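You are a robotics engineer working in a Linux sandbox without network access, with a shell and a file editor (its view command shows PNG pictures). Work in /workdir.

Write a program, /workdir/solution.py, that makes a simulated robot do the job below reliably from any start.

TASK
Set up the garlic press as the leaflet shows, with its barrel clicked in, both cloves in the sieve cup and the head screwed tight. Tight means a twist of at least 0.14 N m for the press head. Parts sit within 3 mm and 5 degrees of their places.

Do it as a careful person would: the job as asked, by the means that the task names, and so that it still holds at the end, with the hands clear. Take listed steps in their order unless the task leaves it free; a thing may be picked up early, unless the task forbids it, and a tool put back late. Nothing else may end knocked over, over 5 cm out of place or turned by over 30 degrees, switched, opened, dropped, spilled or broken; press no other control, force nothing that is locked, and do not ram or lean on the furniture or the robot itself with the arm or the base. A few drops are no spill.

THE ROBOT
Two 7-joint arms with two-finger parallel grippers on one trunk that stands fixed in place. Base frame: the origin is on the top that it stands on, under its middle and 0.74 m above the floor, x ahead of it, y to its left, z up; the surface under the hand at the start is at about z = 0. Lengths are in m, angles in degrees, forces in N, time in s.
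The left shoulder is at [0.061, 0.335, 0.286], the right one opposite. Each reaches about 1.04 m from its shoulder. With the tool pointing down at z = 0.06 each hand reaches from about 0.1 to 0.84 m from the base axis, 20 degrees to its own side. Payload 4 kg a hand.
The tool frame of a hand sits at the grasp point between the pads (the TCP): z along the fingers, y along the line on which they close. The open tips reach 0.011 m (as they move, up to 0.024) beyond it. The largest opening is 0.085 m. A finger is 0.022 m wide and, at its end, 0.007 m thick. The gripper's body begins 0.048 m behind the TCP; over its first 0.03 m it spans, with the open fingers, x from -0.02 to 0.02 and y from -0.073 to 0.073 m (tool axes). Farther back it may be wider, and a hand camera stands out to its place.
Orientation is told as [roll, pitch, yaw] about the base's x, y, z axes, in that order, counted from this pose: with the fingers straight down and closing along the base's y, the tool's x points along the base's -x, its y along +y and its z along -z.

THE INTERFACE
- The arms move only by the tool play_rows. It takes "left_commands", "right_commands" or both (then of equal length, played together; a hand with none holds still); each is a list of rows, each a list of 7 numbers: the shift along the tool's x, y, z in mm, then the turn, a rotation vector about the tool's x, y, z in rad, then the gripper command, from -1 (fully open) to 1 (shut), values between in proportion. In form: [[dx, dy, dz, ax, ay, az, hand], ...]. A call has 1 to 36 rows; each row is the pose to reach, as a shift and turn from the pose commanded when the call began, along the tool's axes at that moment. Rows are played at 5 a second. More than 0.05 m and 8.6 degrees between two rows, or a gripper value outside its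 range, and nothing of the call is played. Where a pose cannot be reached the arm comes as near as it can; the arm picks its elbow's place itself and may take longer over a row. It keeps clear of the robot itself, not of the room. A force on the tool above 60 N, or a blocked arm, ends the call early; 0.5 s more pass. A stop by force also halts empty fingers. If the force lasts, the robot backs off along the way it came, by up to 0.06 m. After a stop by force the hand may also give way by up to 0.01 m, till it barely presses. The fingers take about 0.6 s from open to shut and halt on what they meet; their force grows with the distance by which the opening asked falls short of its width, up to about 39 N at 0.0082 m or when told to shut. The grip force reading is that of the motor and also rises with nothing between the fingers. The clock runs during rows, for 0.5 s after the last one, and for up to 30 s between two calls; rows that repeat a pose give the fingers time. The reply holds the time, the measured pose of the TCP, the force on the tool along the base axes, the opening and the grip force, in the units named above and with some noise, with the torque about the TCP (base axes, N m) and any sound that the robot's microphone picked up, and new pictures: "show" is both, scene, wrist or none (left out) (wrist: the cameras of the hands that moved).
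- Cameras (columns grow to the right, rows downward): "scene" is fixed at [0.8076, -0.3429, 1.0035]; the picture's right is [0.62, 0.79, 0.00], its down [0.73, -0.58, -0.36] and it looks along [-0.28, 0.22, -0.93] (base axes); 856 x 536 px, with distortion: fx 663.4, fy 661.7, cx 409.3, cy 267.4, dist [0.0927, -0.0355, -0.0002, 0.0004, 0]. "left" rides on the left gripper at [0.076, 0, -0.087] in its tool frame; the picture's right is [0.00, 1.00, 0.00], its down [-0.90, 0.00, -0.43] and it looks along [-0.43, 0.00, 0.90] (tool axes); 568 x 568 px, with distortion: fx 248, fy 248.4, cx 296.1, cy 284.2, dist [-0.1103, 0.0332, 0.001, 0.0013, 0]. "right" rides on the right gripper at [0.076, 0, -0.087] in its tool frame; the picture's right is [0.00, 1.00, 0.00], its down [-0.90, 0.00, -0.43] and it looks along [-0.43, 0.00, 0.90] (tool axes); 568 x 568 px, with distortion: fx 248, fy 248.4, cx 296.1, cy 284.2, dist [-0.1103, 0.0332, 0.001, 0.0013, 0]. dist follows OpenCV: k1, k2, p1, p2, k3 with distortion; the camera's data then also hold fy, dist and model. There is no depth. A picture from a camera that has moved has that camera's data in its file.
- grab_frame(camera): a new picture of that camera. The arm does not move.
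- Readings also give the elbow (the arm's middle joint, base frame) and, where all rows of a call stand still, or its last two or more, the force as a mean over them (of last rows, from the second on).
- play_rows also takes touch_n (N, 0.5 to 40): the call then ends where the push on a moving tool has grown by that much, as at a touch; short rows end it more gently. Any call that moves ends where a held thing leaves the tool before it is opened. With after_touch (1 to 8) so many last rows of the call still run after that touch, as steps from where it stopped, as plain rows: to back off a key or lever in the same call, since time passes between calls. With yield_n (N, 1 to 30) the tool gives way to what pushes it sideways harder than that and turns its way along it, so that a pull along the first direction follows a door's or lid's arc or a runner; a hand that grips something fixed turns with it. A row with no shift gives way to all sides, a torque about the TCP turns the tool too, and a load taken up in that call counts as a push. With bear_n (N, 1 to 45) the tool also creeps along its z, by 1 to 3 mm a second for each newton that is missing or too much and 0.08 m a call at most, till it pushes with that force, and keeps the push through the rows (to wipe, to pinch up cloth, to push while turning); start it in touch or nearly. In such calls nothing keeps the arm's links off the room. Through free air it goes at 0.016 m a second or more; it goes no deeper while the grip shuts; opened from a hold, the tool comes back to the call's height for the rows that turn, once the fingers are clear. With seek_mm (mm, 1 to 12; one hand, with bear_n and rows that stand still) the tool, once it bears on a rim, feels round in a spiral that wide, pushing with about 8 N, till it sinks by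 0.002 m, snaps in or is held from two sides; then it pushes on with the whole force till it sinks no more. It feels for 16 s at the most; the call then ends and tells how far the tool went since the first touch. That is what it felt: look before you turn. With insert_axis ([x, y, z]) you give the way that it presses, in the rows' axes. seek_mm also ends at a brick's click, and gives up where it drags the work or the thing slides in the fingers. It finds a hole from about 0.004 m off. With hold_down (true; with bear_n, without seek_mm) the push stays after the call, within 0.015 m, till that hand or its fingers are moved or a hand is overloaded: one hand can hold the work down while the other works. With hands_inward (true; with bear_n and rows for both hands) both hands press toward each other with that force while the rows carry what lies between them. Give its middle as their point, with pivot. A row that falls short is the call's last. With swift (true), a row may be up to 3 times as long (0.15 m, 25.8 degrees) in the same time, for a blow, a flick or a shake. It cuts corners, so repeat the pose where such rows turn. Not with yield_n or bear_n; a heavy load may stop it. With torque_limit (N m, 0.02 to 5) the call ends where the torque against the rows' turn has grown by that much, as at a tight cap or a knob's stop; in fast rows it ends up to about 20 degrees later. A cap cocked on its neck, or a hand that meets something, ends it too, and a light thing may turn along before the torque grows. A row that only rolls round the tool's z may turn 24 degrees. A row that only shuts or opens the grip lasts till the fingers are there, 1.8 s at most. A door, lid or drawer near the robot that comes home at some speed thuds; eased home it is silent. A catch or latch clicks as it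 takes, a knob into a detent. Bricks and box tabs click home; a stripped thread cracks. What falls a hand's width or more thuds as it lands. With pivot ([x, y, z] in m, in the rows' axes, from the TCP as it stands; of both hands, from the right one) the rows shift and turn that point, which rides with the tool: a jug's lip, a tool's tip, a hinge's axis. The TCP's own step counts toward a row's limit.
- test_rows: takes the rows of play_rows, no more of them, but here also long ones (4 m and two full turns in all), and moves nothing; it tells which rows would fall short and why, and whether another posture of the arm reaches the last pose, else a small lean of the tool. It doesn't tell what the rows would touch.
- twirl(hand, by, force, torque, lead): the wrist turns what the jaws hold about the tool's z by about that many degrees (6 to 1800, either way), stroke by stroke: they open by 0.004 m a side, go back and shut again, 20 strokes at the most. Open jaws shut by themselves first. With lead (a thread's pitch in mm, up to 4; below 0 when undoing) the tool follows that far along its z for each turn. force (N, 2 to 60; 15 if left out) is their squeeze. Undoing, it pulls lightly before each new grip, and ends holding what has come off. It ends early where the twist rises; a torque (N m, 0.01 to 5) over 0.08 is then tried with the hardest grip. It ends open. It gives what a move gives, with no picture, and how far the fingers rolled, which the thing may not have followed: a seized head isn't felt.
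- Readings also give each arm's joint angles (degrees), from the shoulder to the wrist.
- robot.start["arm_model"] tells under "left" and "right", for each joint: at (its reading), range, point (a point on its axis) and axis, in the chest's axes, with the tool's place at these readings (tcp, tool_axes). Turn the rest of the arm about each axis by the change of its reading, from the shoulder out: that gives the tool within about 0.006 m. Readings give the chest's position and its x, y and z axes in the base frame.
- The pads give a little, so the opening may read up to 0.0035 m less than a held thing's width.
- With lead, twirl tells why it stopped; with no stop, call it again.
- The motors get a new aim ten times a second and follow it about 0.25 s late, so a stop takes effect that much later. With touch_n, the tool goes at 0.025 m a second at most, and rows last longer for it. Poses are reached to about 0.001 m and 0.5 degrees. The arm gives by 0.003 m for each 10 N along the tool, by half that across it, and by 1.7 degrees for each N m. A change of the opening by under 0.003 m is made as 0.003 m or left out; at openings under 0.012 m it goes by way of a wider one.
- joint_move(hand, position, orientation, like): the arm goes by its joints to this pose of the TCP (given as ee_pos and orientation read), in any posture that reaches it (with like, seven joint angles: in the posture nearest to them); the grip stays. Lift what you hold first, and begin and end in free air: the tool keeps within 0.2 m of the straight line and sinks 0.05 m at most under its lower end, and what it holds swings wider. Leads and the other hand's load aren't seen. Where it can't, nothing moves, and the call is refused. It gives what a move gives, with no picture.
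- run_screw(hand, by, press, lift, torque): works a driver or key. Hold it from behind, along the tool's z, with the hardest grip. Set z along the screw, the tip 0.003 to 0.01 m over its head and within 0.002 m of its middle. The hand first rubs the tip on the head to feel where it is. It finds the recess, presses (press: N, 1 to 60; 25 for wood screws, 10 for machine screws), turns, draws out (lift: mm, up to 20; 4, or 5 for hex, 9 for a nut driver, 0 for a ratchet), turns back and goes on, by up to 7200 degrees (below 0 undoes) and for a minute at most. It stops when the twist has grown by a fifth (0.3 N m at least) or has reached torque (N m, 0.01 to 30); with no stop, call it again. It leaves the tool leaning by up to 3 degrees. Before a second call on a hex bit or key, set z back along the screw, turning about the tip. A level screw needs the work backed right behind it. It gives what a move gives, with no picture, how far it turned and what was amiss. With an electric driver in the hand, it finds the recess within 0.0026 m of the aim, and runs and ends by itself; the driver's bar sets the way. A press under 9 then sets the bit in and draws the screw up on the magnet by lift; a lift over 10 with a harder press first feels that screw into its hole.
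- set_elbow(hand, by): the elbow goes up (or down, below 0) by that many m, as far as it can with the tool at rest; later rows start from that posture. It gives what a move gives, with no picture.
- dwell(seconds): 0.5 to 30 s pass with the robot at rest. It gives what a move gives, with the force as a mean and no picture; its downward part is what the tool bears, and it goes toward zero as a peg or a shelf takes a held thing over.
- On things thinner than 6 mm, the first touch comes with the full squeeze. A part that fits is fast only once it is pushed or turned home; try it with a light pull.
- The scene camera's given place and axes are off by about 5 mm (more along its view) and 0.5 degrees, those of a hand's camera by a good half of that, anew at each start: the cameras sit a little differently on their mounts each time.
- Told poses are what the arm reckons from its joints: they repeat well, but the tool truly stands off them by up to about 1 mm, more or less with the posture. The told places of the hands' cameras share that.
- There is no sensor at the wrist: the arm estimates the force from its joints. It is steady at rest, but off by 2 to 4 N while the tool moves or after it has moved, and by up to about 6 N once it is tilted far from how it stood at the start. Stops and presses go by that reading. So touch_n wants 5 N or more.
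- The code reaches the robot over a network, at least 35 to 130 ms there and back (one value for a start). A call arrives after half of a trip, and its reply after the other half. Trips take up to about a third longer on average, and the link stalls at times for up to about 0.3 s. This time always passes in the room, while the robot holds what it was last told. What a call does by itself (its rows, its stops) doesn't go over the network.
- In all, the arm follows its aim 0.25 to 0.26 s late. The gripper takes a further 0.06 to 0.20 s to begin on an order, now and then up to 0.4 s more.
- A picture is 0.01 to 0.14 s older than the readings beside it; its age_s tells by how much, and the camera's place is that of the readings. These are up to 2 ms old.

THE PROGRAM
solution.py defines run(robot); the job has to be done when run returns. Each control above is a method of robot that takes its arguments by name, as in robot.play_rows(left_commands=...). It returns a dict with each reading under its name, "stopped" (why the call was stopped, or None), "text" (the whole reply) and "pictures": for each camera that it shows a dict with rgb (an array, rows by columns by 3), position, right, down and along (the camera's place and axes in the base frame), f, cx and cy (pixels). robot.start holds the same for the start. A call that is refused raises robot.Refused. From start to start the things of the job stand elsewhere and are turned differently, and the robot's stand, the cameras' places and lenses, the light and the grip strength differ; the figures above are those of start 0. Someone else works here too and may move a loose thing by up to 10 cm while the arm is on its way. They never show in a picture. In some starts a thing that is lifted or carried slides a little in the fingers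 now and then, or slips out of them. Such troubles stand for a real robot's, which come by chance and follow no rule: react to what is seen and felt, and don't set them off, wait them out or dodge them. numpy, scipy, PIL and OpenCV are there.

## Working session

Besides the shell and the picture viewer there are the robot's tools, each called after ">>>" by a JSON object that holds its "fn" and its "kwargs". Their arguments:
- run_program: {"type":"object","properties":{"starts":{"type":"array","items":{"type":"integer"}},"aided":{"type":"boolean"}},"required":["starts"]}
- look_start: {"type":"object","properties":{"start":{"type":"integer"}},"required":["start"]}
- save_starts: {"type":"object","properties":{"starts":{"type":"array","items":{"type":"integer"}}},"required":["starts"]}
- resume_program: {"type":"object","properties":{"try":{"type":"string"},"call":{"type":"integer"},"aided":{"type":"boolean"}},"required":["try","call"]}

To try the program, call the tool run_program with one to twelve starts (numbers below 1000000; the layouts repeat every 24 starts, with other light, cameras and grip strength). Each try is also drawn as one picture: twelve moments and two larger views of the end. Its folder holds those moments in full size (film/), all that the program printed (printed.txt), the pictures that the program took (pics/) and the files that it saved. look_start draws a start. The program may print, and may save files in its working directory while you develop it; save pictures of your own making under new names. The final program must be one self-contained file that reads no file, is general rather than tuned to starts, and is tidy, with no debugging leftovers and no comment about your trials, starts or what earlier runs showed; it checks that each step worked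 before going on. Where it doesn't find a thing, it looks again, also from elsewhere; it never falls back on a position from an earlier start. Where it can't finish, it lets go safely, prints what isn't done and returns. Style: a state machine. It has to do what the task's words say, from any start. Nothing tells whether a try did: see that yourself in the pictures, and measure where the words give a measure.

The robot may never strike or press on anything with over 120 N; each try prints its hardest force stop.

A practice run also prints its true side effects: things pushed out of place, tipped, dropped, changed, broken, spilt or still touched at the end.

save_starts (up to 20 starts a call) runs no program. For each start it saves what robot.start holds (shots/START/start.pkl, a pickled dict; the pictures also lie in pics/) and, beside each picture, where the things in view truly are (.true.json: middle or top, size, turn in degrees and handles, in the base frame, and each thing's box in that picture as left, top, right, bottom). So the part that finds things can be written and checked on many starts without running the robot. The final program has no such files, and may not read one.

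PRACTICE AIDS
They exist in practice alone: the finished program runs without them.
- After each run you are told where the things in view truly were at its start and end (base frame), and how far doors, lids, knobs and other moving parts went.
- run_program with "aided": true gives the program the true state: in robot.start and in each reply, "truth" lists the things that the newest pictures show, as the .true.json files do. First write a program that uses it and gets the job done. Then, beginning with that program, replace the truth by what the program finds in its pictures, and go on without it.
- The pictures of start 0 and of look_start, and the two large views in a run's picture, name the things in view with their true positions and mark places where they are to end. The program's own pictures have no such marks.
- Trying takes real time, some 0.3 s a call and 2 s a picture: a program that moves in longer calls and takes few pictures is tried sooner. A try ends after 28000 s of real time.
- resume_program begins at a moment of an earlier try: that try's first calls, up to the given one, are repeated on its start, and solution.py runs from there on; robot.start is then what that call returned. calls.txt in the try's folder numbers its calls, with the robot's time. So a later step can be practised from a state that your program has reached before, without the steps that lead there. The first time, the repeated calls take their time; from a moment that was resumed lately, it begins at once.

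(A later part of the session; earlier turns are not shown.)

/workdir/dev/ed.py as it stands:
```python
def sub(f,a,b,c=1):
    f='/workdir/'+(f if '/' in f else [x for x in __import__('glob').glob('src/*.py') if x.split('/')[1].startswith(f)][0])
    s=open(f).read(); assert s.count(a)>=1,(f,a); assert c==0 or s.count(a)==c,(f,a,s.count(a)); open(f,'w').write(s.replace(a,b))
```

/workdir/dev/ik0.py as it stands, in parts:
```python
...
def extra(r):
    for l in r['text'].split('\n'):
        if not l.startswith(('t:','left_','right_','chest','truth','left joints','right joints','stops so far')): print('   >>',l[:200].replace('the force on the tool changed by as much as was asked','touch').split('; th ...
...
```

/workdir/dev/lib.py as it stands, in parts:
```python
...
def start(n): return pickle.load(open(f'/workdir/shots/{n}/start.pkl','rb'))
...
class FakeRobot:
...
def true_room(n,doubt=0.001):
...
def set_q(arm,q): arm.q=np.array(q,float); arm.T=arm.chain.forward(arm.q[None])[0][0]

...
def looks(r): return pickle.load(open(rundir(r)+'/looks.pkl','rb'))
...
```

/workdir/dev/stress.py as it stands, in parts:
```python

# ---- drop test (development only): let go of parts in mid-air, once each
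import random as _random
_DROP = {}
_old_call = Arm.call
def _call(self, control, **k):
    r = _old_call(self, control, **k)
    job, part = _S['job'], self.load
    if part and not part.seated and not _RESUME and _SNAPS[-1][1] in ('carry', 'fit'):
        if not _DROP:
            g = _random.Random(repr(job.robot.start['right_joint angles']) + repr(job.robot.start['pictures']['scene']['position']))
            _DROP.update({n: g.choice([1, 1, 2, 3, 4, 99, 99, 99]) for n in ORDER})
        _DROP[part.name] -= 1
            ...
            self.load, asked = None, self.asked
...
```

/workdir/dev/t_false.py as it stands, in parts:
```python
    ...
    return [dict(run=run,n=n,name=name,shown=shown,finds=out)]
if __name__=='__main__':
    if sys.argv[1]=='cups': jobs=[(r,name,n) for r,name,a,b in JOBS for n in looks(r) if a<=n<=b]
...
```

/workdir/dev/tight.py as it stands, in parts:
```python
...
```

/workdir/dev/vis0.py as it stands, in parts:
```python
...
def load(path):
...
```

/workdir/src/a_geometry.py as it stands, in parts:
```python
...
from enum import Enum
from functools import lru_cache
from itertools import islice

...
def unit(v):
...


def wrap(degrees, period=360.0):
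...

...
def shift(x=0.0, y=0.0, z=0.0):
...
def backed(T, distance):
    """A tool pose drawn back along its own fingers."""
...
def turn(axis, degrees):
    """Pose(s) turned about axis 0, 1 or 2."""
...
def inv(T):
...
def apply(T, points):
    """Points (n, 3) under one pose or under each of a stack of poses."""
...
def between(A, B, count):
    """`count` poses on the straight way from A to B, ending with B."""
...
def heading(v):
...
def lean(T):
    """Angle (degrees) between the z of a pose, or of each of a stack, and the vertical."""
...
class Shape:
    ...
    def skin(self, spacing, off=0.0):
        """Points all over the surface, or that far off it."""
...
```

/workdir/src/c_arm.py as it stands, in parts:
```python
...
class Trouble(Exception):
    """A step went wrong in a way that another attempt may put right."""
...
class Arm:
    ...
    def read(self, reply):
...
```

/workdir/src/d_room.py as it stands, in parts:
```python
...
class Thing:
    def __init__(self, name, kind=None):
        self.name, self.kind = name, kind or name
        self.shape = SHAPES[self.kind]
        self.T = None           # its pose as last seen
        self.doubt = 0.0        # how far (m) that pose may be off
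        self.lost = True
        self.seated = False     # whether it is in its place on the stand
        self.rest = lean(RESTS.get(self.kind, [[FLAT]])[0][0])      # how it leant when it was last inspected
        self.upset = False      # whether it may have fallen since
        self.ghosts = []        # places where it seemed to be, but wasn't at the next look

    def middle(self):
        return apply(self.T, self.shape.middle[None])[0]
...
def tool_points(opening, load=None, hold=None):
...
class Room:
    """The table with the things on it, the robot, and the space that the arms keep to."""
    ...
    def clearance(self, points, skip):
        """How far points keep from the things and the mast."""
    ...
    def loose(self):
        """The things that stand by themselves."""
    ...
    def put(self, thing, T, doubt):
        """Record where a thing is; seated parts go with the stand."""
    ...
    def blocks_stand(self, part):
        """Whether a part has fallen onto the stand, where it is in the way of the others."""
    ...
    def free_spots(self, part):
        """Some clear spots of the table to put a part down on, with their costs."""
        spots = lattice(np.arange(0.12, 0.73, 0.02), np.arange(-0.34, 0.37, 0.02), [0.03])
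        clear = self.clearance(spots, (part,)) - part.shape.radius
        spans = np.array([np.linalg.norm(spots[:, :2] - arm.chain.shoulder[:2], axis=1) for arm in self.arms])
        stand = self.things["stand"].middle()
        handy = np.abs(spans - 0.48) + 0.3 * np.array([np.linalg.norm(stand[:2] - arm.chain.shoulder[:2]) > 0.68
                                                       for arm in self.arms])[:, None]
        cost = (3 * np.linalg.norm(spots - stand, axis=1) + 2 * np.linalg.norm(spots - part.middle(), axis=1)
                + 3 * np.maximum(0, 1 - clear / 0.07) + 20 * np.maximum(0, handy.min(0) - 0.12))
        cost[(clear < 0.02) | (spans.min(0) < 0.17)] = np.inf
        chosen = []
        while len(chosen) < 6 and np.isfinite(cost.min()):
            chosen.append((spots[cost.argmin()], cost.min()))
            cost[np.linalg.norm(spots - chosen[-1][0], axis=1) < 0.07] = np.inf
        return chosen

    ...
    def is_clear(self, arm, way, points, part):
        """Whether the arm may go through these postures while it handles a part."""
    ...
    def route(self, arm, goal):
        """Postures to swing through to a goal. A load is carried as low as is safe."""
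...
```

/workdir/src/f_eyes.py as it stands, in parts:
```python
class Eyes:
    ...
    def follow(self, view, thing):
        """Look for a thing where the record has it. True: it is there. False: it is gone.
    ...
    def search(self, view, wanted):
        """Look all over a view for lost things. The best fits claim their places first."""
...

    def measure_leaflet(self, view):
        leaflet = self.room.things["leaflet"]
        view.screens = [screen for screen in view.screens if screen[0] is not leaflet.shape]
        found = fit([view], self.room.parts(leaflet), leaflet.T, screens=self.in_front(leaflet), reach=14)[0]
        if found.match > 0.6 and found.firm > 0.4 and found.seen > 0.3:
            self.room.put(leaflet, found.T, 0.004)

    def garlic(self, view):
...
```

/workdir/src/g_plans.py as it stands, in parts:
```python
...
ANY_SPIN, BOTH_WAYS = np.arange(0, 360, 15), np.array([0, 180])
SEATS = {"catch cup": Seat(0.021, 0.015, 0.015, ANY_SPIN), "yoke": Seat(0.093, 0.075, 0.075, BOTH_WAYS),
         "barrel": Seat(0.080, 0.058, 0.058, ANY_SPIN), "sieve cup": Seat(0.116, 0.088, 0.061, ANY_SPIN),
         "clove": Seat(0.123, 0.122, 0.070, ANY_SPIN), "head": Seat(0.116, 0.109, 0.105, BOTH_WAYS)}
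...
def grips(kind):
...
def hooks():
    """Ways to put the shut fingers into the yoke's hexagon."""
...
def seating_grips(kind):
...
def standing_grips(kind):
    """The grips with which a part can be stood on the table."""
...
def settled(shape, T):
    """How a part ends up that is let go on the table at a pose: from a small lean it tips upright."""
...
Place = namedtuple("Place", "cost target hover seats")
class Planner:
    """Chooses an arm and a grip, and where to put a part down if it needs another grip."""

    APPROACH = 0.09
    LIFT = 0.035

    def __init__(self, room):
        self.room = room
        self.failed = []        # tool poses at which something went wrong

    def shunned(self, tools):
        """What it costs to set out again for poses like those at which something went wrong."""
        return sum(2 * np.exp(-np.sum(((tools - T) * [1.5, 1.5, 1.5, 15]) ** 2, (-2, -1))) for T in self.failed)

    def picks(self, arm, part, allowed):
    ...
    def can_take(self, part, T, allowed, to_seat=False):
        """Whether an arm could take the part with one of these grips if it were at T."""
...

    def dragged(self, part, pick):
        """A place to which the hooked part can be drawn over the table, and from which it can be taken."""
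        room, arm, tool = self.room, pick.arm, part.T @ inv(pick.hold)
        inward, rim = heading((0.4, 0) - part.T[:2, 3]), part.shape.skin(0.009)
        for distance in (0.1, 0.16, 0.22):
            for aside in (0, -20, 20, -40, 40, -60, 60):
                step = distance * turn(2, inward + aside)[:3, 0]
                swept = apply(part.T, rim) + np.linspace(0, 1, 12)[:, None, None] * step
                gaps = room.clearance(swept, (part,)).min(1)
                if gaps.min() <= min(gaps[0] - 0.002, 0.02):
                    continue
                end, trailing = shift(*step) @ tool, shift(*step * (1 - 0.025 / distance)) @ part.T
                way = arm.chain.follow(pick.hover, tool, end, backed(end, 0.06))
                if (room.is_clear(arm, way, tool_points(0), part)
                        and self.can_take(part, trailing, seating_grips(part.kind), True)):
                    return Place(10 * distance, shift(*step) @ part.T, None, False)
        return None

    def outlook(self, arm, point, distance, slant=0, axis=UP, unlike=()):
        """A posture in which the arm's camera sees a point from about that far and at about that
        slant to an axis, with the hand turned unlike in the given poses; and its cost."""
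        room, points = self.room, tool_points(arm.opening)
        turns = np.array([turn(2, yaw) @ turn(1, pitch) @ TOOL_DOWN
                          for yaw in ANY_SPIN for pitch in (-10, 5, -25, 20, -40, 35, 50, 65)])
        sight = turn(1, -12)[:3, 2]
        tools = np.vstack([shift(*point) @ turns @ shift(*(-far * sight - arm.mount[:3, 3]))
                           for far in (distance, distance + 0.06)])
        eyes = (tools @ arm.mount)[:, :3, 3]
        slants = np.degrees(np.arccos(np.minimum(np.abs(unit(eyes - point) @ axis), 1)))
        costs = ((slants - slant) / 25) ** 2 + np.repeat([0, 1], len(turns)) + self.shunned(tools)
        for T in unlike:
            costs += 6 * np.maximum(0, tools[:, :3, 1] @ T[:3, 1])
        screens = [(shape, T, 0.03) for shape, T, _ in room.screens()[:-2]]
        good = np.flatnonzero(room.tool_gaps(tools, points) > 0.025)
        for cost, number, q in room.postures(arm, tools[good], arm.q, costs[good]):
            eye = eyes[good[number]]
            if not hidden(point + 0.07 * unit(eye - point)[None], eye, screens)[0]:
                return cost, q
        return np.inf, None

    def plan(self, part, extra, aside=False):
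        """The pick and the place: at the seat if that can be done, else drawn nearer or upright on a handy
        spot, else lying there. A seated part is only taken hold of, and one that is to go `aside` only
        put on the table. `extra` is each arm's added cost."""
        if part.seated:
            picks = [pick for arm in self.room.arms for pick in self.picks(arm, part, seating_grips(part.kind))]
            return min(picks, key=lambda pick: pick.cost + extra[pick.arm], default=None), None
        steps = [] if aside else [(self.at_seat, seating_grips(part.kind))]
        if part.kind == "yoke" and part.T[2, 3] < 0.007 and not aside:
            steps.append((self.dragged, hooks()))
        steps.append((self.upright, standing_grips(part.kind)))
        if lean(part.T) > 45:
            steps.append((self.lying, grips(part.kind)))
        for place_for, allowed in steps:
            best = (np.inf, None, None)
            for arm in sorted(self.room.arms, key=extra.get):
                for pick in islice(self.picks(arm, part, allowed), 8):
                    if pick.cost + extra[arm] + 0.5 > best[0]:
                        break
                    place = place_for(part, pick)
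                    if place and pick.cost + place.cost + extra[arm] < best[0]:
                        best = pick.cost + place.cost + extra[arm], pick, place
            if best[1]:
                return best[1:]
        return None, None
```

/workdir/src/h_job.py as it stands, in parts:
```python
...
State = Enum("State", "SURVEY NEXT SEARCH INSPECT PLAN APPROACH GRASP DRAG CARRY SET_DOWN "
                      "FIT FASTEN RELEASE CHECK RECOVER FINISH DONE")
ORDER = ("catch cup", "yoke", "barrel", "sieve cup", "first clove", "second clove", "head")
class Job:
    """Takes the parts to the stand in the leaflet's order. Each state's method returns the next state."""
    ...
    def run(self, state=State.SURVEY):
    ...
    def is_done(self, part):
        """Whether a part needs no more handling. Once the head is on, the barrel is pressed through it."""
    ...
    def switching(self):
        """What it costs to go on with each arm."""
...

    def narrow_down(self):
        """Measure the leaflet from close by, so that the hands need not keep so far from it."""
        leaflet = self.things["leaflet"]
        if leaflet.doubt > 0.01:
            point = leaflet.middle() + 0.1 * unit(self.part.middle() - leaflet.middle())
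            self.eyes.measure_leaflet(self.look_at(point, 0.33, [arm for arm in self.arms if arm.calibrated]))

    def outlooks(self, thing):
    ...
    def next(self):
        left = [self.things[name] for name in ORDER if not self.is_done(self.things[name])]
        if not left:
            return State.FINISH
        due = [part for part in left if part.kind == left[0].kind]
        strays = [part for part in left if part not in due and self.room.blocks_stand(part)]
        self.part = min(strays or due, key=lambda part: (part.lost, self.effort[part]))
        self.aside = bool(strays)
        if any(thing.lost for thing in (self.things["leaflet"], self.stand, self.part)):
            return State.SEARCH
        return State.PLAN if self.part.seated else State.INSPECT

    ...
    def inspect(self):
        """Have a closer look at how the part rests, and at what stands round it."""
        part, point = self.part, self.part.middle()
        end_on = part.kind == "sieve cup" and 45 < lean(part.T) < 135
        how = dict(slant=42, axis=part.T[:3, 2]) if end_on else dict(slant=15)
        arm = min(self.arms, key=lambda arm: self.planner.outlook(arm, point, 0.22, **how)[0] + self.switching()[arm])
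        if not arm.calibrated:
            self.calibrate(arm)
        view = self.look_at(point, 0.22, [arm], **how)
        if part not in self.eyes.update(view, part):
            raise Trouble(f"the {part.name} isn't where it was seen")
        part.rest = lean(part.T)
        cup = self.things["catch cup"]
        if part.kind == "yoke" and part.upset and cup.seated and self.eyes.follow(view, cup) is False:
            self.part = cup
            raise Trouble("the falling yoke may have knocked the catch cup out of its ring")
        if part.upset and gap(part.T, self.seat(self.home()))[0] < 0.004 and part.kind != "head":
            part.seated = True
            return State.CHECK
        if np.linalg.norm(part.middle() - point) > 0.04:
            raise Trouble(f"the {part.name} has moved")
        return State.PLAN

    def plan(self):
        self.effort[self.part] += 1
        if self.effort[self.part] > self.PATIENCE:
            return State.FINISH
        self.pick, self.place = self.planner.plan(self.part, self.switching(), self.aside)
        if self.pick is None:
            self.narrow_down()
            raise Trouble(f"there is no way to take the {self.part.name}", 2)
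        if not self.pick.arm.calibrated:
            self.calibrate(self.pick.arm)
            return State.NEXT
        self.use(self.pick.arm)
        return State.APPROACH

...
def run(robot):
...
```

```bash
cd /workdir; cat > tmp/d4.py <<'E'
from lib import *
import re
for d in sorted(glob.glob('runs/0[34]*_start*')):
    try: L=open(d+'/log.txt').read().splitlines()
    except: continue
    for i,l in enumerate(L):
        if 'STATE DRAG' in l:
            pat=r'yoke.*\(([-\d.]+),([-\d.]+),[-\d.]+\) lean\S+ yaw([-\d.]+)'
            a=[re.search(pat,x) for x in L[:i] if 'follow yoke True' in x][-1]
            b=[re.search(pat,x) for x in L[i:] if 'search yoke m' in x][0]
            tp=r'\[([-\d.]+), ([-\d.]+), [-\d.]+\] \[([-\d.]+), ([-\d.]+), ([-\d.]+)\] F'
            t0=re.search(tp,L[i-1]); t1=re.search(tp,L[i+1])
            a,b,t0,t1=[np.array(list(map(float,x.groups()))) for x in (a,b,t0,t1)]
            step=t1[:2]-t0[:2]; c=heading(step); lag=step-(b[:2]-a[:2]); R=turn(2,c)[:2,:2]
            print(d[5:],'len',round(np.linalg.norm(step)),'course',round(c),'tool',t0[2:],'pred',round(wrap(c-a[2],60),1),'obs',round(wrap(b[2]-a[2],180),1),'lag',np.round(lag@R,1))
E
dev/py tmp/d4.py
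```

```text
031_start11 len 160 course 154 tool [   0.4   30.  -164.1] pred 18.3 obs 18.0 lag [19.  -1.1]
031_start20 len 54 course 137 tool [  0.   15.  173.9] pred -22.1 obs 0.1 lag [14.6  2.7]
042_start102 len 99 course 151 tool [   0.1   30.  -146.4] pred 27.0 obs 1.4 lag [14.5 -0.4]
043_start107 len 159 course 154 tool [   0.2   30.  -164. ] pred 18.4 obs 17.8 lag [19.  -0.5]
```

```bash
cd /workdir && cat > tmp/t2.py <<'E'
from ed import sub
import re
s=open('src/g_plans.py').read()
a=s.index('    def dragged(self'); b=s.index('    def outlook(self')
s=s[:a]+'''    def draws(self, yoke):
        """Shifts over the table after which the yoke can be taken to its seat, the shortest first.
        It trails behind the hook, and may swing round till a corner of its hexagon leads."""
        inward, rim = self.HANDY - yoke.T[:3, 3], yoke.shape.skin(0.009)
        for distance in (0.1, 0.13, 0.16, 0.2, 0.25, 0.3):
            for course in heading(inward) + np.array([0, -10, 10, -20, 20, -35, 35, -50, 50, -70, 70]):
                way, swing = turn(2, course)[:3, 0], wrap(course - heading(yoke.T[:3, 0]), 60)
                ends = shift(*(distance - 0.018) * way) @ yoke.T @ turn(2, [0, swing])
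                gaps = [self.room.clearance(apply(between(yoke.T, T, 12), rim), (yoke,)).min(1) for T in ends]
                if (np.linalg.norm(inward - distance * way) < max(np.linalg.norm(inward), 0.25)
                        and np.min(gaps) > min(gaps[0][0] - 0.002, 0.015)
                        and all(self.can_take(yoke, T, seating_grips("yoke"), True) for T in ends)):
                    yield distance * way

    def dragged(self, draws, yoke, pick):
        """The first of the draws that the arm can make with this hook."""
        arm, tool = pick.arm, yoke.T @ inv(pick.hold)
        for step in draws:
            end = shift(*step) @ tool
            if self.room.is_clear(arm, arm.chain.follow(pick.hover, tool, end, backed(end, 0.06)), tool_points(0), yoke):
                return Place(10 * np.linalg.norm(step), shift(*step) @ yoke.T, None, False)
        return None

'''+s[b:]
a=s.index('    def plan(self')
s=s[:a]+'''    def ways(self, part, aside):
        """What can be done with a part, the best first: how its place is found, and the grips for it."""
        if not aside:
            yield self.at_seat, seating_grips(part.kind)
        if not aside and part.kind == "yoke" and part.T[2, 3] < 0.007:
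            yield partial(self.dragged, list(islice(self.draws(part), 5))), hooks()
        yield self.upright, standing_grips(part.kind)
        if lean(part.T) > 45:
            yield self.lying, grips(part.kind)

    def plan(self, part, extra, aside=False):
        """The pick and the place: at the seat if that can be done, else drawn nearer or upright on a handy
        spot, else lying there. A seated part is only taken hold of, and one that is to go `aside` only
        put on the table. `extra` is each arm's added cost."""
        if part.seated:
            picks = [pick for arm in self.room.arms for pick in self.picks(arm, part, seating_grips(part.kind))]
            return min(picks, key=lambda pick: pick.cost + extra[pick.arm], default=None), None
        for place_for, allowed in self.ways(part, aside):
            best = (np.inf, None, None)
            for arm in sorted(self.room.arms, key=extra.get):
                for pick in islice(self.picks(arm, part, allowed), 8):
                    if pick.cost + extra[arm] + 0.5 > best[0]:
                        break
                    place = place_for(part, pick)
                    if place and pick.cost + place.cost + extra[arm] < best[0]:
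                        best = pick.cost + place.cost + extra[arm], pick, place
            if best[1]:
                return best[1:]
        return None, None

    def hindrance(self, part, extra):
        """The neighbour to put aside for a part that has no plan: one without which it would have one,
        else the nearest."""
        def frees(other):
            now, other.T = other.T, None
            possible = self.plan(part, extra)[0] is not None
            other.T = now
            return possible

        near = {t: np.linalg.norm(t.middle() - part.middle()) for t in self.room.loose()
                if t.kind in SEATS and t.kind != "clove" and t is not part and not t.lost}
        movable = [t for t in sorted(near, key=near.get) if near[t] < 0.3 and self.plan(t, extra, aside=True)[0]]
        return next(filter(frees, movable), movable[0] if movable and near[movable[0]] < 0.2 else None)
'''
open('src/g_plans.py','w').write(s)
sub('g','''    LIFT = 0.035
''','''    LIFT = 0.035
    HANDY = np.array([0.4, 0.0, 0.0])       # where both hands work with ease
''')
sub('a','from functools import lru_cache\n','from functools import lru_cache, partial\n')
sub('d','''        self.ghosts = []        # places where it seemed to be, but wasn't at the next look
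''','''        self.ghosts = []        # places where it seemed to be, but wasn't at the next look
        self.crowds = None      # the part that can't be taken while this one stands by
''')
sub('d','''        cost[(clear < 0.02) | (spans.min(0) < 0.17)] = np.inf
''','''        cost[(clear < 0.02) | (spans.min(0) < 0.17)] = np.inf
        if part.crowds:
            cost[np.linalg.norm(spots - part.crowds.middle(), axis=1) < 0.3] = np.inf
''')
sub('h','''        strays = [part for part in left if part not in due and self.room.blocks_stand(part)]
''','''        strays = [part for part in left if part not in due and (part.crowds in due or self.room.blocks_stand(part))]
''')
sub('h','''        if self.pick is None:
            self.narrow_down()
            raise Trouble(f"there is no way to take the {self.part.name}", 2)
''','''        if self.pick is None:
            self.make_room()
            raise Trouble(f"there is no way to take the {self.part.name}", 2)
''')
sub('h','''    def narrow_down(self):
        """Measure the leaflet from close by, so that the hands need not keep so far from it."""
        leaflet = self.things["leaflet"]
        if leaflet.doubt > 0.01:
            point = leaflet.middle() + 0.1 * unit(self.part.middle() - leaflet.middle())
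            self.eyes.measure_leaflet(self.look_at(point, 0.33, [arm for arm in self.arms if arm.calibrated]))
''','''    def make_room(self):
        """For a part that can't be taken: measure the leaflet from close by, so that the hands need not
        keep so far from it; failing that, have a neighbour put aside."""
        leaflet, part = self.things["leaflet"], self.part
        part.crowds = None
        if leaflet.doubt > 0.01:
            point = leaflet.middle() + 0.1 * unit(part.middle() - leaflet.middle())
            if self.eyes.measure_leaflet(self.look_at(point, 0.33, [arm for arm in self.arms if arm.calibrated])):
                return
        neighbour = None if self.aside else self.planner.hindrance(part, self.switching())
        if neighbour:
            neighbour.crowds = part
''')
sub('h','''        part.rest = lean(part.T)
        return State.NEXT
''','''        part.rest, part.crowds = lean(part.T), None
        return State.NEXT
''')
sub('f','''    def measure_leaflet(self, view):
''','''    def measure_leaflet(self, view):
        """Note exactly where the leaflet stands. Returns whether the view showed it well enough."""
''')
sub('f','''        if found.match > 0.6 and found.firm > 0.4 and found.seen > 0.3:
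            self.room.put(leaflet, found.T, 0.004)
''','''        good = found.match > 0.6 and found.firm > 0.4 and found.seen > 0.3
        if good:
            self.room.put(leaflet, found.T, 0.004)
        return good
''')
E
dev/py tmp/t2.py; cat > dev/t_mc.py <<'E'
# kinematic Monte Carlo of Job.next/plan: t_mc.py SEED TRIALS [layouts]
from lib import *
seed,trials=int(sys.argv[1]),int(sys.argv[2]); lay=list(map(int,sys.argv[3:])) or range(24)
class Sim(Job):
    def use(s,arm):
        if s.arm and s.arm is not arm: set_q(s.arm,Room.PARKED)
        s.arm=arm
    def calibrate(s,arm): arm.calibrated=True
    def inspect(s):
        if not any(a.calibrated for a in s.arms): s.arms[s.rng.integers(2)].calibrated=True
        s.part.doubt=0.001; return State.PLAN
    def look_at(s,*a,**k): return None
    def recover(s): s.out.append('!'+s.part.name[:4]); return State.NEXT
    def finish(s): return State.DONE
    def report(s): pass
    def approach(s):
        p,pick,place=s.part,s.pick,s.place
        s.room.route(s.arm,pick.hover); set_q(s.arm,pick.hover)
        if not pick.grip.width:
            step=place.target[:3,3]-p.T[:3,3]; sw=wrap(heading(step)-heading(p.T[:3,0]),60)
            s.room.put(p,shift(*step-s.rng.uniform(0.014,0.02)*unit(step))@p.T@turn(2,sw if abs(sw)<s.rng.uniform(18,24) else 0),0.001); s.out.append('drag'); return State.NEXT
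        if not s.rng.integers(100000): pass
        set_q(s.arm,place.hover)
        if place.seats:
            p.seated=True; s.clicked|=p.kind=='barrel'; s.tight=p.kind=='head'; s.turned=720*s.tight
            s.room.put(p,place.target@shift(z=SEATS[p.kind].home-SEATS[p.kind].release),0.0)
        else:
            s.out.append(('aside:' if s.aside else 'stage:')+p.name[:4]); s.room.put(p,settled(p.shape,place.target),0.003); p.crowds=None
        return State.NEXT
def sim(n,k):
    rng=np.random.default_rng([seed,n,k]); tr=true_room(n); job=Sim(FakeRobot(start(n))); job.rng=rng; job.out=[]; room=job.room
    for a in job.arms: set_q(a,Room.PARKED)
    for name,t in tr.things.items():
        e=0.006 if name=='leaflet' else 0.0003 if 'clove' in name or name=='saucer' else 0.001
        room.put(room.things[name],shift(*rng.normal(0,e,2))@t.T,0.026 if name=='leaflet' else 0.002)
    def ml(v): room.put(room.things['leaflet'],tr.things['leaflet'].T,0.004); return True
    job.eyes.measure_leaflet=ml; what=''
    for _ in range(200*(k>0)):
        t=room.things[['stand','catch cup','yoke','barrel','sieve cup','head'][rng.integers(6)]]
        step=rng.uniform(0.04,0.1)*turn(2,rng.uniform(0,360))[:3,0]; T=shift(*step)@t.T; m=t.middle()+step
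        pts=apply(t.T,t.shape.skin(0.009))+np.linspace(0,1,6)[:,None,None]*step
        far=max(0.92 if tr.things['leaflet'].T[1,1]>0.7 else 0.6,t.middle()[0])
        if room.clearance(pts,(t,)).min()>0.008 and 0.05<m[0]<far and -0.41<m[1]<0.36 and min(np.linalg.norm(m[:2]-a.chain.shoulder[:2]) for a in job.arms)>0.12:
            t.T=T; what=f'{t.name}->{np.round(m[:2],2).tolist()}'; break
    t0=time.time(); job.run(State.NEXT); ok=all(job.is_done(job.things[x]) for x in ORDER)
    print(n,k,'ok' if ok else f'FAIL {job.last_trouble}',what,' '.join(job.out),f'{time.time()-t0:.0f}s',flush=True); return job
if __name__=='__main__':
    for k in range(trials):
        for n in lay: sim(n,k)
E
export OMP_NUM_THREADS=1 OPENBLAS_NUM_THREADS=1; timeout 500 dev/py dev/t_mc.py 0 3 11 6 20 19
```

```text
11 0 ok  drag stage:head 18s
6 0 ok  drag stage:head 6s
20 0 ok  drag stage:head 5s
19 0 ok  drag stage:head 8s
11 1 ok sieve cup->[0.73, -0.26] drag stage:head 11s
6 1 ok sieve cup->[0.69, -0.36] drag stage:head 7s
20 1 ok barrel->[0.58, -0.03] drag stage:head 5s
19 1 ok barrel->[0.45, -0.06] stage:yoke stage:head 9s
11 2 ok yoke->[0.83, -0.02] drag stage:head 7s
6 2 ok sieve cup->[0.71, -0.24] drag stage:head 7s
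20 2 ok head->[0.9, 0.01] drag stage:head 5s
19 2 ok barrel->[0.33, -0.06] stage:yoke stage:head 8s
```

```bash
cd /workdir && export OMP_NUM_THREADS=1 OPENBLAS_NUM_THREADS=1; (dev/py dev/t_mc.py 1 10 > tmp/mc1.txt 2>&1 &); dev/py dev/t_mc.py 2 30 11 6 20 19 8 10 4 > tmp/mc2.txt 2>&1; sleep 1; wc -l tmp/mc?.txt
```

```text
Still running in the background as job /tmp/bash_jobs.1000/a8ac171a2246 (pid 10636).
```

```bash
cd /workdir; wc -l tmp/mc?.txt; grep -hE 'FAIL|aside|!|Error' tmp/mc?.txt | cut -c1-200
```

```text
  193 tmp/mc1.txt
  182 tmp/mc2.txt
  375 total
2 3 FAIL there is no way to take the sieve cup stand->[0.16, -0.11] !siev !siev !siev !siev !siev !siev !siev !siev 51s
14 3 FAIL None stand->[0.75, -0.04] stage:barr stage:barr stage:barr stage:barr stage:barr stage:barr stage:barr stage:barr stage:barr stage:barr stage:barr stage:barr stage:barr stage:barr stage:barr
11 7 ok head->[0.79, -0.09] !yoke !yoke aside:head drag 12s
19 11 ok head->[0.82, -0.11] !yoke !yoke aside:head drag 12s
19 16 ok head->[0.82, -0.11] !yoke !yoke aside:head drag 12s
```

```bash
cd /workdir && cat > tmp/d5.py <<'E'
from lib import *
out=[]
for n in range(24):
    r=true_room(n); m=r.things['stand'].middle(); out.append(f"{n}:{min(np.linalg.norm(m[:2]-a.chain.shoulder[:2]) for a in r.arms):.2f}")
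print(' '.join(out))
r=true_room(2); print({k:np.round(t.middle()[:2],3).tolist() for k,t in r.things.items()}, heading(r.things['stand'].T[:3,0]))
import re
for d in sorted(glob.glob('runs/0[2-4]*_start*')):
    try: L=pickle.load(open(d+'/looks.pkl','rb'))
    except: continue
    n=int(d.split('start')[1])%24; r=true_room(n)
    seen={}
    for k in sorted(L):
        for name,t in L[k]['things'].items():
            if t['T'] is not None and not t['lost'] and t['doubt']<0.0015 and name not in seen and name in('stand','catch cup','yoke','barrel','sieve cup','head','saucer') and name=='stand':
                pass
    last=L[max(L)]['things']['stand']['T'] if L else None
    if last is not None and np.linalg.norm(last[:2,3]-r.things['stand'].T[:2,3])>0.02: print(d,np.round(r.things['stand'].T[:2,3],3),np.round(last[:2,3],3))
E
dev/py tmp/d5.py
```

```text
0:0.47 1:0.41 2:0.32 3:0.52 4:0.36 5:0.34 6:0.49 7:0.35 8:0.48 9:0.29 10:0.33 11:0.50 12:0.33 13:0.48 14:0.68 15:0.41 16:0.51 17:0.55 18:0.56 19:0.57 20:0.54 21:0.57 22:0.34 23:0.43
{'leaflet': [0.514, 0.024], 'stand': [0.195, -0.042], 'saucer': [0.183, 0.258], 'catch cup': [0.265, 0.144], 'yoke': [0.33, -0.304], 'barrel': [0.022, -0.16], 'sieve cup': [0.104, -0.245], 'head': [0.153, -0.449], 'first clove': [0.184, 0.279], 'second clove': [0.184, 0.241]} 104.0
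runs/031_start10 [0.135 0.008] [ 0.214 -0.038]
runs/034_start5 [0.222 0.026] [0.29 0.03]
runs/039_start22 [0.259 0.055] [0.253 0.115]
runs/040_start22 [0.259 0.055] [0.252 0.114]
runs/043_start105 [0.226 0.09 ] [0.237 0.023]
```

```bash
cd /workdir && sleep 280; wc -l tmp/mc?.txt; grep -hE 'FAIL|aside|!|Error' tmp/mc?.txt | cut -c1-120 | tail -n +3; cat > dev/x_aside.py <<'E'

def experiment(job):
    old = Planner.draws
    def draws(self, yoke):
        head = self.room.things["head"]
        return iter(()) if head.T is not None and np.linalg.norm(head.middle() - yoke.middle()) < 0.25 else old(self, yoke)
    Planner.draws = draws
    for t in job.things.values(): t.crowds = None
    job.run(State.PLAN)
E
python dev/build.py resume 43_107 42 plan dev/x_aside.py
```

```text
  240 tmp/mc1.txt
  210 tmp/mc2.txt
  450 total
11 9 ok head->[0.8, -0.08] !yoke !yoke aside:head drag 12s
11 7 ok head->[0.79, -0.09] !yoke !yoke aside:head drag 12s
19 11 ok head->[0.82, -0.11] !yoke !yoke aside:head drag 12s
19 16 ok head->[0.82, -0.11] !yoke !yoke aside:head drag 12s
resume 043_start107 42 plan
2270 lines
```

>>> {"fn": "resume_program", "kwargs": {"try": "043_start107", "call": 42, "aided": true}}

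```text
start 107: the program ran to its end; ended at 549 s after 240 calls; force stops 0; side effects: none; picture: runs/044_start107/film.png
truly, at the start (base frame, m): press stand middle [0.55, -0.236, 0.044], turned -81.0 degrees; steel catch cup middle [0.342, -0.003, 0.016], turned 19.0 degrees; press yoke middle [0.898, -0.05, 0.005], turned 75.0 degrees; steel sieve cup middle [0.784, -0.253, 0.022], turned -116.0 degrees; plump garlic clove middle [0.307, -0.18, 0.011], turned 21.0 degrees; plump garlic clove middle [0.34, -0.163, 0.011], turned 36.0 degrees; brass barrel middle [0.602, -0.005, 0.029], turned -89.0 degrees; press head middle [0.706, -0.105, 0.027], turned 168.0 degrees; leaflet middle [0.537, 0.209, 0.133], turned 16.0 degrees; white saucer middle [0.325, -0.171, 0.008], turned 28.0 degrees
truly, at the end (base frame, m): press stand middle [0.55, -0.236, 0.044], turned -81.0 degrees; steel catch cup middle [0.55, -0.236, 0.031], turned -62.0 degrees; press yoke middle [0.55, -0.236, 0.075], turned 99.0 degrees; steel sieve cup middle [0.55, -0.236, 0.083], turned -109.0 degrees; brass barrel middle [0.55, -0.236, 0.087], turned -143.0 degrees; press head middle [0.55, -0.236, 0.14], turned -82.0 degrees
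44:plan: there is no way to take the yoke
47:plan: there is no way to take the yoke
The garlic press is set up.
calls 282 robot 549s cpu 85s wall 557s
```

```bash
cd /workdir; grep -E " plan (left|right)|STATE PLAN|garlic" runs/044_start107/log.txt | cut -c1-120; python dev/build.py;  awk 'length>120 {print FILENAME": "FNR": "length}' src/*.py
```

```text
[ 42    0.0] STATE PLAN yoke
[ 47  108.4] STATE PLAN yoke
[ 47  108.4]       plan left w0 a45 tilt45 c2.3+1.0 STAGE (798.7,-40.6,5.0) lean0.0 yaw75.4
[ 50  120.1] STATE PLAN head
[ 50  120.1]       plan left w25 a75 tilt21 c2.4+3.8 STAGE (466.4,-33.6,7.0) lean15.0 yaw-150.5
[ 71  162.0] STATE PLAN yoke
[ 71  162.0]       plan left w0 a45 tilt45 c3.2+1.0 STAGE (801.6,-76.0,5.0) lean0.0 yaw75.5
[ 85  189.6] STATE PLAN yoke
[ 85  189.6]       plan right w72 a30 tilt30 c3.1+1.3 SEAT (549.6,-236.7,75.0) lean0.0 yaw98.7
[ 98  225.0] STATE PLAN yoke
[ 98  225.0]       plan right w72 a30 tilt30 c2.4+0.9 SEAT (549.8,-236.2,75.0) lean0.0 yaw99.0
[121  261.2] STATE PLAN barrel
[121  261.2]       plan right w47 a0 tilt0 c0.2+0.7 SEAT (549.3,-235.8,58.0) lean0.0 yaw-21.0
[151  311.9] STATE PLAN sieve cup
[151  311.9]       plan right w40 a15 tilt15 c0.8+1.2 SEAT (549.7,-236.0,88.0) lean0.0 yaw9.0
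[175  348.9] STATE PLAN first clove
[175  348.9]       plan right w14 a0 tilt0 c2.8+1.1 SEAT (550.1,-235.7,122.0) lean0.0 yaw-111.2
[197  386.1]       garlic 0.141
[197  386.1]       garlic 0.141
[199  389.0] STATE PLAN second clove
[199  389.0]       plan right w14 a0 tilt0 c1.5+1.2 SEAT (549.6,-236.1,122.0) lean0.0 yaw-96.0
[221  421.7]       garlic 0.261
[221  421.7]       garlic 0.261
[223  424.4] STATE PLAN head
[223  424.4]       plan right w54 a0 tilt0 c1.0+1.3 SEAT (549.6,-235.0,109.0) lean0.0 yaw-81.0
2259 lines
src/g_plans.py: 240: 121
```

>>> {"fn": "run_program", "kwargs": {"starts": [108,109,110,111], "aided": false}}

```text
start 108: the program ran to its end; ended at 551 s after 295 calls; force stops 0; side effects: none; picture: runs/045_start108/film.png
truly, at the start (base frame, m): press stand middle [0.295, 0.1, 0.044], turned 94.0 degrees; steel catch cup middle [0.235, -0.056, 0.016], turned -139.0 degrees; press yoke middle [0.363, -0.116, 0.005], turned -73.0 degrees; steel sieve cup middle [0.062, -0.091, 0.022], turned -148.0 degrees; plump garlic clove middle [0.273, 0.304, 0.011], turned -72.0 degrees; plump garlic clove middle [0.289, 0.269, 0.011], turned -56.0 degrees; brass barrel middle [0.228, -0.309, 0.029], turned -50.0 degrees; press head middle [0.012, -0.199, 0.027], turned -173.0 degrees; leaflet middle [0.573, 0.028, 0.133], turned -78.0 degrees; white saucer middle [0.281, 0.285, 0.008], turned -64.0 degrees
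truly, at the end (base frame, m): press stand middle [0.295, 0.1, 0.044], turned 94.0 degrees; steel catch cup middle [0.295, 0.1, 0.031], turned -134.0 degrees; press yoke middle [0.295, 0.099, 0.075], turned -86.0 degrees; brass barrel middle [0.295, 0.099, 0.087], turned -88.0 degrees; press head middle [0.295, 0.099, 0.14], turned 92.0 degrees
82:approach: the barrel or a neighbour has moved
201:set_down: the head slipped out of the fingers
The garlic press is set up.
calls 295 robot 550s cpu 118s wall 639s

start 109: the program ran to its end; ended at 402 s after 242 calls; force stops 0; side effects: none; picture: runs/045_start109/film.png
truly, at the start (base frame, m): press stand middle [0.531, -0.232, 0.044], turned 9.0 degrees; steel catch cup middle [0.473, -0.106, 0.016], turned -79.0 degrees; press yoke middle [0.749, -0.098, 0.005], turned 33.0 degrees; steel sieve cup middle [0.705, -0.233, 0.022], turned 144.0 degrees; plump garlic clove middle [0.258, -0.142, 0.011], turned 27.0 degrees; plump garlic clove middle [0.289, -0.121, 0.011], turned 43.0 degrees; brass barrel middle [0.731, -0.317, 0.029], turned 161.0 degrees; press head middle [0.915, -0.098, 0.027], turned 65.0 degrees; white saucer middle [0.275, -0.131, 0.008], turned 35.0 degrees; leaflet middle [0.6, 0.194, 0.133], turned -10.0 degrees
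truly, at the end (base frame, m): press stand middle [0.531, -0.232, 0.044], turned 9.0 degrees; steel catch cup middle [0.531, -0.232, 0.031], turned -116.0 degrees; press yoke middle [0.531, -0.232, 0.075], turned 8.0 degrees; plump garlic clove middle [0.528, -0.228, 0.07], turned -71.0 degrees; plump garlic clove middle [0.539, -0.238, 0.07], turned 127.0 degrees; brass barrel middle [0.531, -0.232, 0.087], turned -174.0 degrees; press head middle [0.531, -0.232, 0.14], turned 4.0 degrees
The garlic press is set up.
calls 242 robot 402s cpu 77s wall 478s

start 110: the program ran to its end; ended at 527 s after 272 calls; force stops 0; side effects: none; picture: runs/045_start110/film.png
truly, at the start (base frame, m): press stand middle [0.7, -0.09, 0.044], turned -76.0 degrees; steel catch cup middle [0.411, -0.194, 0.016], turned 95.0 degrees; press yoke middle [0.456, -0.083, 0.005], turned 167.0 degrees; steel sieve cup middle [0.825, -0.195, 0.022], turned 35.0 degrees; plump garlic clove middle [0.251, -0.101, 0.011], turned -6.0 degrees; plump garlic clove middle [0.289, -0.1, 0.011], turned 10.0 degrees; brass barrel middle [0.496, -0.257, 0.029], turned -1.0 degrees; press head middle [0.784, -0.278, 0.027], turned -145.0 degrees; leaflet middle [0.663, 0.204, 0.133], turned 12.0 degrees; white saucer middle [0.272, -0.101, 0.008], turned 2.0 degrees
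truly, at the end (base frame, m): press stand middle [0.7, -0.09, 0.044], turned -76.0 degrees; steel catch cup middle [0.7, -0.09, 0.031], turned 64.0 degrees; press yoke middle [0.7, -0.09, 0.075], turned 104.0 degrees; plump garlic clove middle [0.691, -0.086, 0.07], turned 162.0 degrees; plump garlic clove middle [0.705, -0.093, 0.071], turned -22.0 degrees; brass barrel middle [0.7, -0.09, 0.087], turned -18.0 degrees; press head middle [0.7, -0.09, 0.14], turned 104.0 degrees
52:grasp: the yoke slipped out of the fingers
The garlic press is set up.
calls 272 robot 527s cpu 93s wall 586s

start 111: the program ran to its end; ended at 423 s after 245 calls; force stops 0; side effects: none; picture: runs/045_start111/film.png
truly, at the start (base frame, m): press stand middle [0.431, -0.162, 0.044], turned -96.0 degrees; steel catch cup middle [0.557, -0.065, 0.016], turned -16.0 degrees; press yoke middle [0.696, -0.074, 0.005], turned -162.0 degrees; steel sieve cup middle [0.633, -0.18, 0.022], turned -102.0 degrees; plump garlic clove middle [0.262, -0.108, 0.011], turned -1.0 degrees; plump garlic clove middle [0.3, -0.104, 0.011], turned 15.0 degrees; brass barrel middle [0.77, -0.311, 0.029], turned 179.0 degrees; press head middle [0.719, -0.214, 0.027], turned 65.0 degrees; leaflet middle [0.588, 0.213, 0.133], turned -5.0 degrees; white saucer middle [0.282, -0.106, 0.008], turned 6.0 degrees
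truly, at the end (base frame, m): press stand middle [0.431, -0.162, 0.044], turned -96.0 degrees; steel catch cup middle [0.431, -0.162, 0.031], turned 7.0 degrees; press yoke middle [0.431, -0.162, 0.075], turned -96.0 degrees; steel sieve cup middle [0.431, -0.162, 0.083], turned -96.0 degrees; plump garlic clove middle [0.425, -0.155, 0.073], turned 77.0 degrees; plump garlic clove middle [0.433, -0.171, 0.07], turned -10.0 degrees; brass barrel middle [0.431, -0.162, 0.087], turned -158.0 degrees; press head middle [0.431, -0.162, 0.14], turned -98.0 degrees
46:approach: the yoke or a neighbour has moved
The garlic press is set up.
calls 245 robot 423s cpu 82s wall 485s
```

```bash
cd /workdir; cat > tmp/t2.py <<'E'
from ed import sub
sub('h','''        if self.part.kind == "yoke" or self.part.kind == "head" and not self.part.seated:
            spin -= wrap(spin, 180)
''','''        if self.part.kind == "yoke":
            spin -= wrap(spin, 180)
        if self.part.kind == "head" and not self.part.seated:       # so that its handle ends along the yoke
            spin -= wrap(spin - self.PLAY, 180)
''')
sub('h','''    THREAD = 720        # degrees from where the head's thread takes to where it is home
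''','''    THREAD = 720        # degrees from where the head's thread takes to where it is home
    PLAY = 2            # degrees that the barrel gives in its hexagon as the head is tightened
''')
sub('g','''            if self.room.is_clear(arm, arm.chain.follow(pick.hover, tool, end, backed(end, 0.06)), tool_points(0), yoke):
''','''            way = arm.chain.follow(pick.hover, tool, end, backed(end, 0.06))
            if self.room.is_clear(arm, way, tool_points(0), yoke):
''')
E
dev/py tmp/t2.py; python dev/build.py; cat > dev/sum.sh <<'E'
#!/bin/bash
# sum.sh RUN : garlic shares, sounds, last stroke
cd /workdir; for d in runs/$(printf %03d $1)_start*; do echo ${d##*start} $(grep -E "garlic [0-9]" $d/log.txt | awk '{print $NF}' | uniq | tr '\n' ' ') $(grep -oE "heard: [a-z ]+" $d/log.txt | sed 's/heard: //' | tr '\n' ' ') $(dev/py dev/tight.py $1 3 | grep ${d##*/} | cut -d' ' -f2- | tr -s ' '); done
E
chmod +x dev/sum.sh; dev/sum.sh 43; dev/sum.sh 45
```

```text
2263 lines
104 0.159 0.349 snap hand87.1 Mz0.59 rel-16.6 | CHECK |
105 0.155 0.351 snap hand69.9 Mz0.34 rel167.7 | CHECK |
106 0.222 0.399 snap hand76.0 Mz0.72 rel-21.4 | CHECK |
107
108 0.136 0.508 snap hand79.6 Mz0.73 rel-13.3 | CHECK |
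109 0.155 0.432 snap hand171.2 Mz0.6 rel166.2 | CHECK |
110 0.18 0.381 snap hand90.1 Mz0.58 rel-13.7 | CHECK |
111 0.129 0.41 snap hand69.5 Mz0.31 rel167.1 | CHECK |
```

>>> {"fn": "run_program", "kwargs": {"starts": [112,113,114,115], "aided": false}}

```text
start 112: the program ran to its end; ended at 579 s after 314 calls; force stops 0; side effects: none; picture: runs/046_start112/film.png
truly, at the start (base frame, m): press stand middle [0.509, -0.082, 0.044], turned 166.0 degrees; steel catch cup middle [0.374, 0.109, 0.016], turned -28.0 degrees; press yoke middle [0.718, -0.179, 0.005], turned -59.0 degrees; steel sieve cup middle [0.903, -0.106, 0.022], turned 81.0 degrees; plump garlic clove middle [0.244, -0.172, 0.011], turned 27.0 degrees; plump garlic clove middle [0.276, -0.15, 0.011], turned 43.0 degrees; brass barrel middle [0.584, -0.228, 0.029], turned 6.0 degrees; press head middle [0.87, -0.245, 0.027], turned 142.0 degrees; leaflet middle [0.668, 0.187, 0.133], turned -15.0 degrees; white saucer middle [0.262, -0.16, 0.008], turned 35.0 degrees
truly, at the end (base frame, m): press stand middle [0.509, -0.082, 0.044], turned 166.0 degrees; steel catch cup middle [0.509, -0.082, 0.031], turned -26.0 degrees; press yoke middle [0.509, -0.082, 0.075], turned -14.0 degrees; brass barrel middle [0.509, -0.082, 0.087], turned -16.0 degrees; press head middle [0.509, -0.082, 0.14], turned 166.0 degrees
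124:carry: the sieve cup slipped out of the fingers
The garlic press is set up.
calls 314 robot 578s cpu 105s wall 651s

start 113: the program ran to its end; ended at 547 s after 299 calls; force stops 0; side effects: none; picture: runs/046_start113/film.png
truly, at the start (base frame, m): press stand middle [0.521, -0.037, 0.044], turned 6.0 degrees; steel catch cup middle [0.394, -0.17, 0.016], turned 122.0 degrees; press yoke middle [0.76, -0.328, 0.005], turned 179.0 degrees; steel sieve cup middle [0.833, -0.014, 0.022], turned 94.0 degrees; plump garlic clove middle [0.322, -0.057, 0.011], turned -4.0 degrees; plump garlic clove middle [0.36, -0.055, 0.011], turned 12.0 degrees; brass barrel middle [0.568, -0.231, 0.029], turned 123.0 degrees; press head middle [0.697, -0.13, 0.027], turned 70.0 degrees; leaflet middle [0.442, 0.173, 0.133], turned -2.0 degrees; white saucer middle [0.343, -0.057, 0.008], turned 3.0 degrees
truly, at the end (base frame, m): press stand middle [0.521, -0.037, 0.044], turned 6.0 degrees; steel catch cup middle [0.521, -0.037, 0.031], turned 129.0 degrees; press yoke middle [0.521, -0.037, 0.075], turned -174.0 degrees; steel sieve cup middle [0.521, -0.038, 0.083], turned 124.0 degrees; plump garlic clove middle [0.524, -0.042, 0.071], turned -32.0 degrees; plump garlic clove middle [0.512, -0.035, 0.071], turned -3.0 degrees; brass barrel middle [0.521, -0.037, 0.087], turned -176.0 degrees; press head middle [0.521, -0.037, 0.14], turned 4.0 degrees
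46:approach: the yoke or a neighbour has moved
188:carry: the head slipped out of the fingers
204:approach: the head or a neighbour has moved
224:carry: a move of the right arm was refused: it found no way there; nothing moved
The garlic press is set up.
calls 298 robot 547s cpu 121s wall 650s

start 114: the program ran to its end; ended at 454 s after 257 calls; force stops 0; side effects: none; picture: runs/046_start114/film.png
truly, at the start (base frame, m): press stand middle [0.599, -0.177, 0.044], turned 6.0 degrees; steel catch cup middle [0.492, -0.058, 0.016], turned -139.0 degrees; press yoke middle [0.662, 0.01, 0.005], turned 168.0 degrees; steel sieve cup middle [0.873, -0.221, 0.022], turned 61.0 degrees; plump garlic clove middle [0.305, -0.218, 0.011], turned -46.0 degrees; plump garlic clove middle [0.335, -0.241, 0.011], turned -30.0 degrees; brass barrel middle [0.496, 0.032, 0.029], turned -19.0 degrees; press head middle [0.781, -0.315, 0.027], turned 75.0 degrees; leaflet middle [0.569, 0.215, 0.133], turned -5.0 degrees; white saucer middle [0.321, -0.231, 0.008], turned -38.0 degrees
truly, at the end (base frame, m): press stand middle [0.599, -0.177, 0.044], turned 6.0 degrees; steel catch cup middle [0.6, -0.177, 0.031], turned -102.0 degrees; press yoke middle [0.599, -0.177, 0.075], turned -174.0 degrees; plump garlic clove middle [0.593, -0.185, 0.072], turned -48.0 degrees; plump garlic clove middle [0.604, -0.175, 0.07], turned -14.0 degrees; brass barrel middle [0.599, -0.177, 0.087], turned 4.0 degrees; press head middle [0.599, -0.177, 0.14], turned -175.0 degrees
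169:inspect: the head isn't where it was seen
The garlic press is set up.
calls 257 robot 454s cpu 81s wall 550s

start 115: the program ran to its end; ended at 568 s after 290 calls; force stops 0; side effects: none; picture: runs/046_start115/film.png
truly, at the start (base frame, m): press stand middle [0.621, -0.218, 0.044], turned -165.0 degrees; steel catch cup middle [0.228, 0.011, 0.016], turned -71.0 degrees; press yoke middle [0.929, -0.102, 0.005], turned 162.0 degrees; steel sieve cup middle [0.683, -0.031, 0.022], turned 35.0 degrees; plump garlic clove middle [0.363, -0.203, 0.011], turned -22.0 degrees; plump garlic clove middle [0.399, -0.214, 0.011], turned -6.0 degrees; brass barrel middle [0.401, -0.079, 0.029], turned -131.0 degrees; press head middle [0.777, -0.128, 0.027], turned -30.0 degrees; leaflet middle [0.625, 0.206, 0.133], turned -10.0 degrees; white saucer middle [0.382, -0.209, 0.008], turned -15.0 degrees
truly, at the end (base frame, m): press stand middle [0.621, -0.218, 0.044], turned -165.0 degrees; press yoke middle [0.621, -0.218, 0.075], turned -166.0 degrees; steel sieve cup middle [0.622, -0.218, 0.083], turned 17.0 degrees; brass barrel middle [0.621, -0.218, 0.087], turned -108.0 degrees; press head middle [0.621, -0.218, 0.14], turned -166.0 degrees
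The garlic press is set up.
calls 290 robot 568s cpu 91s wall 623s
```

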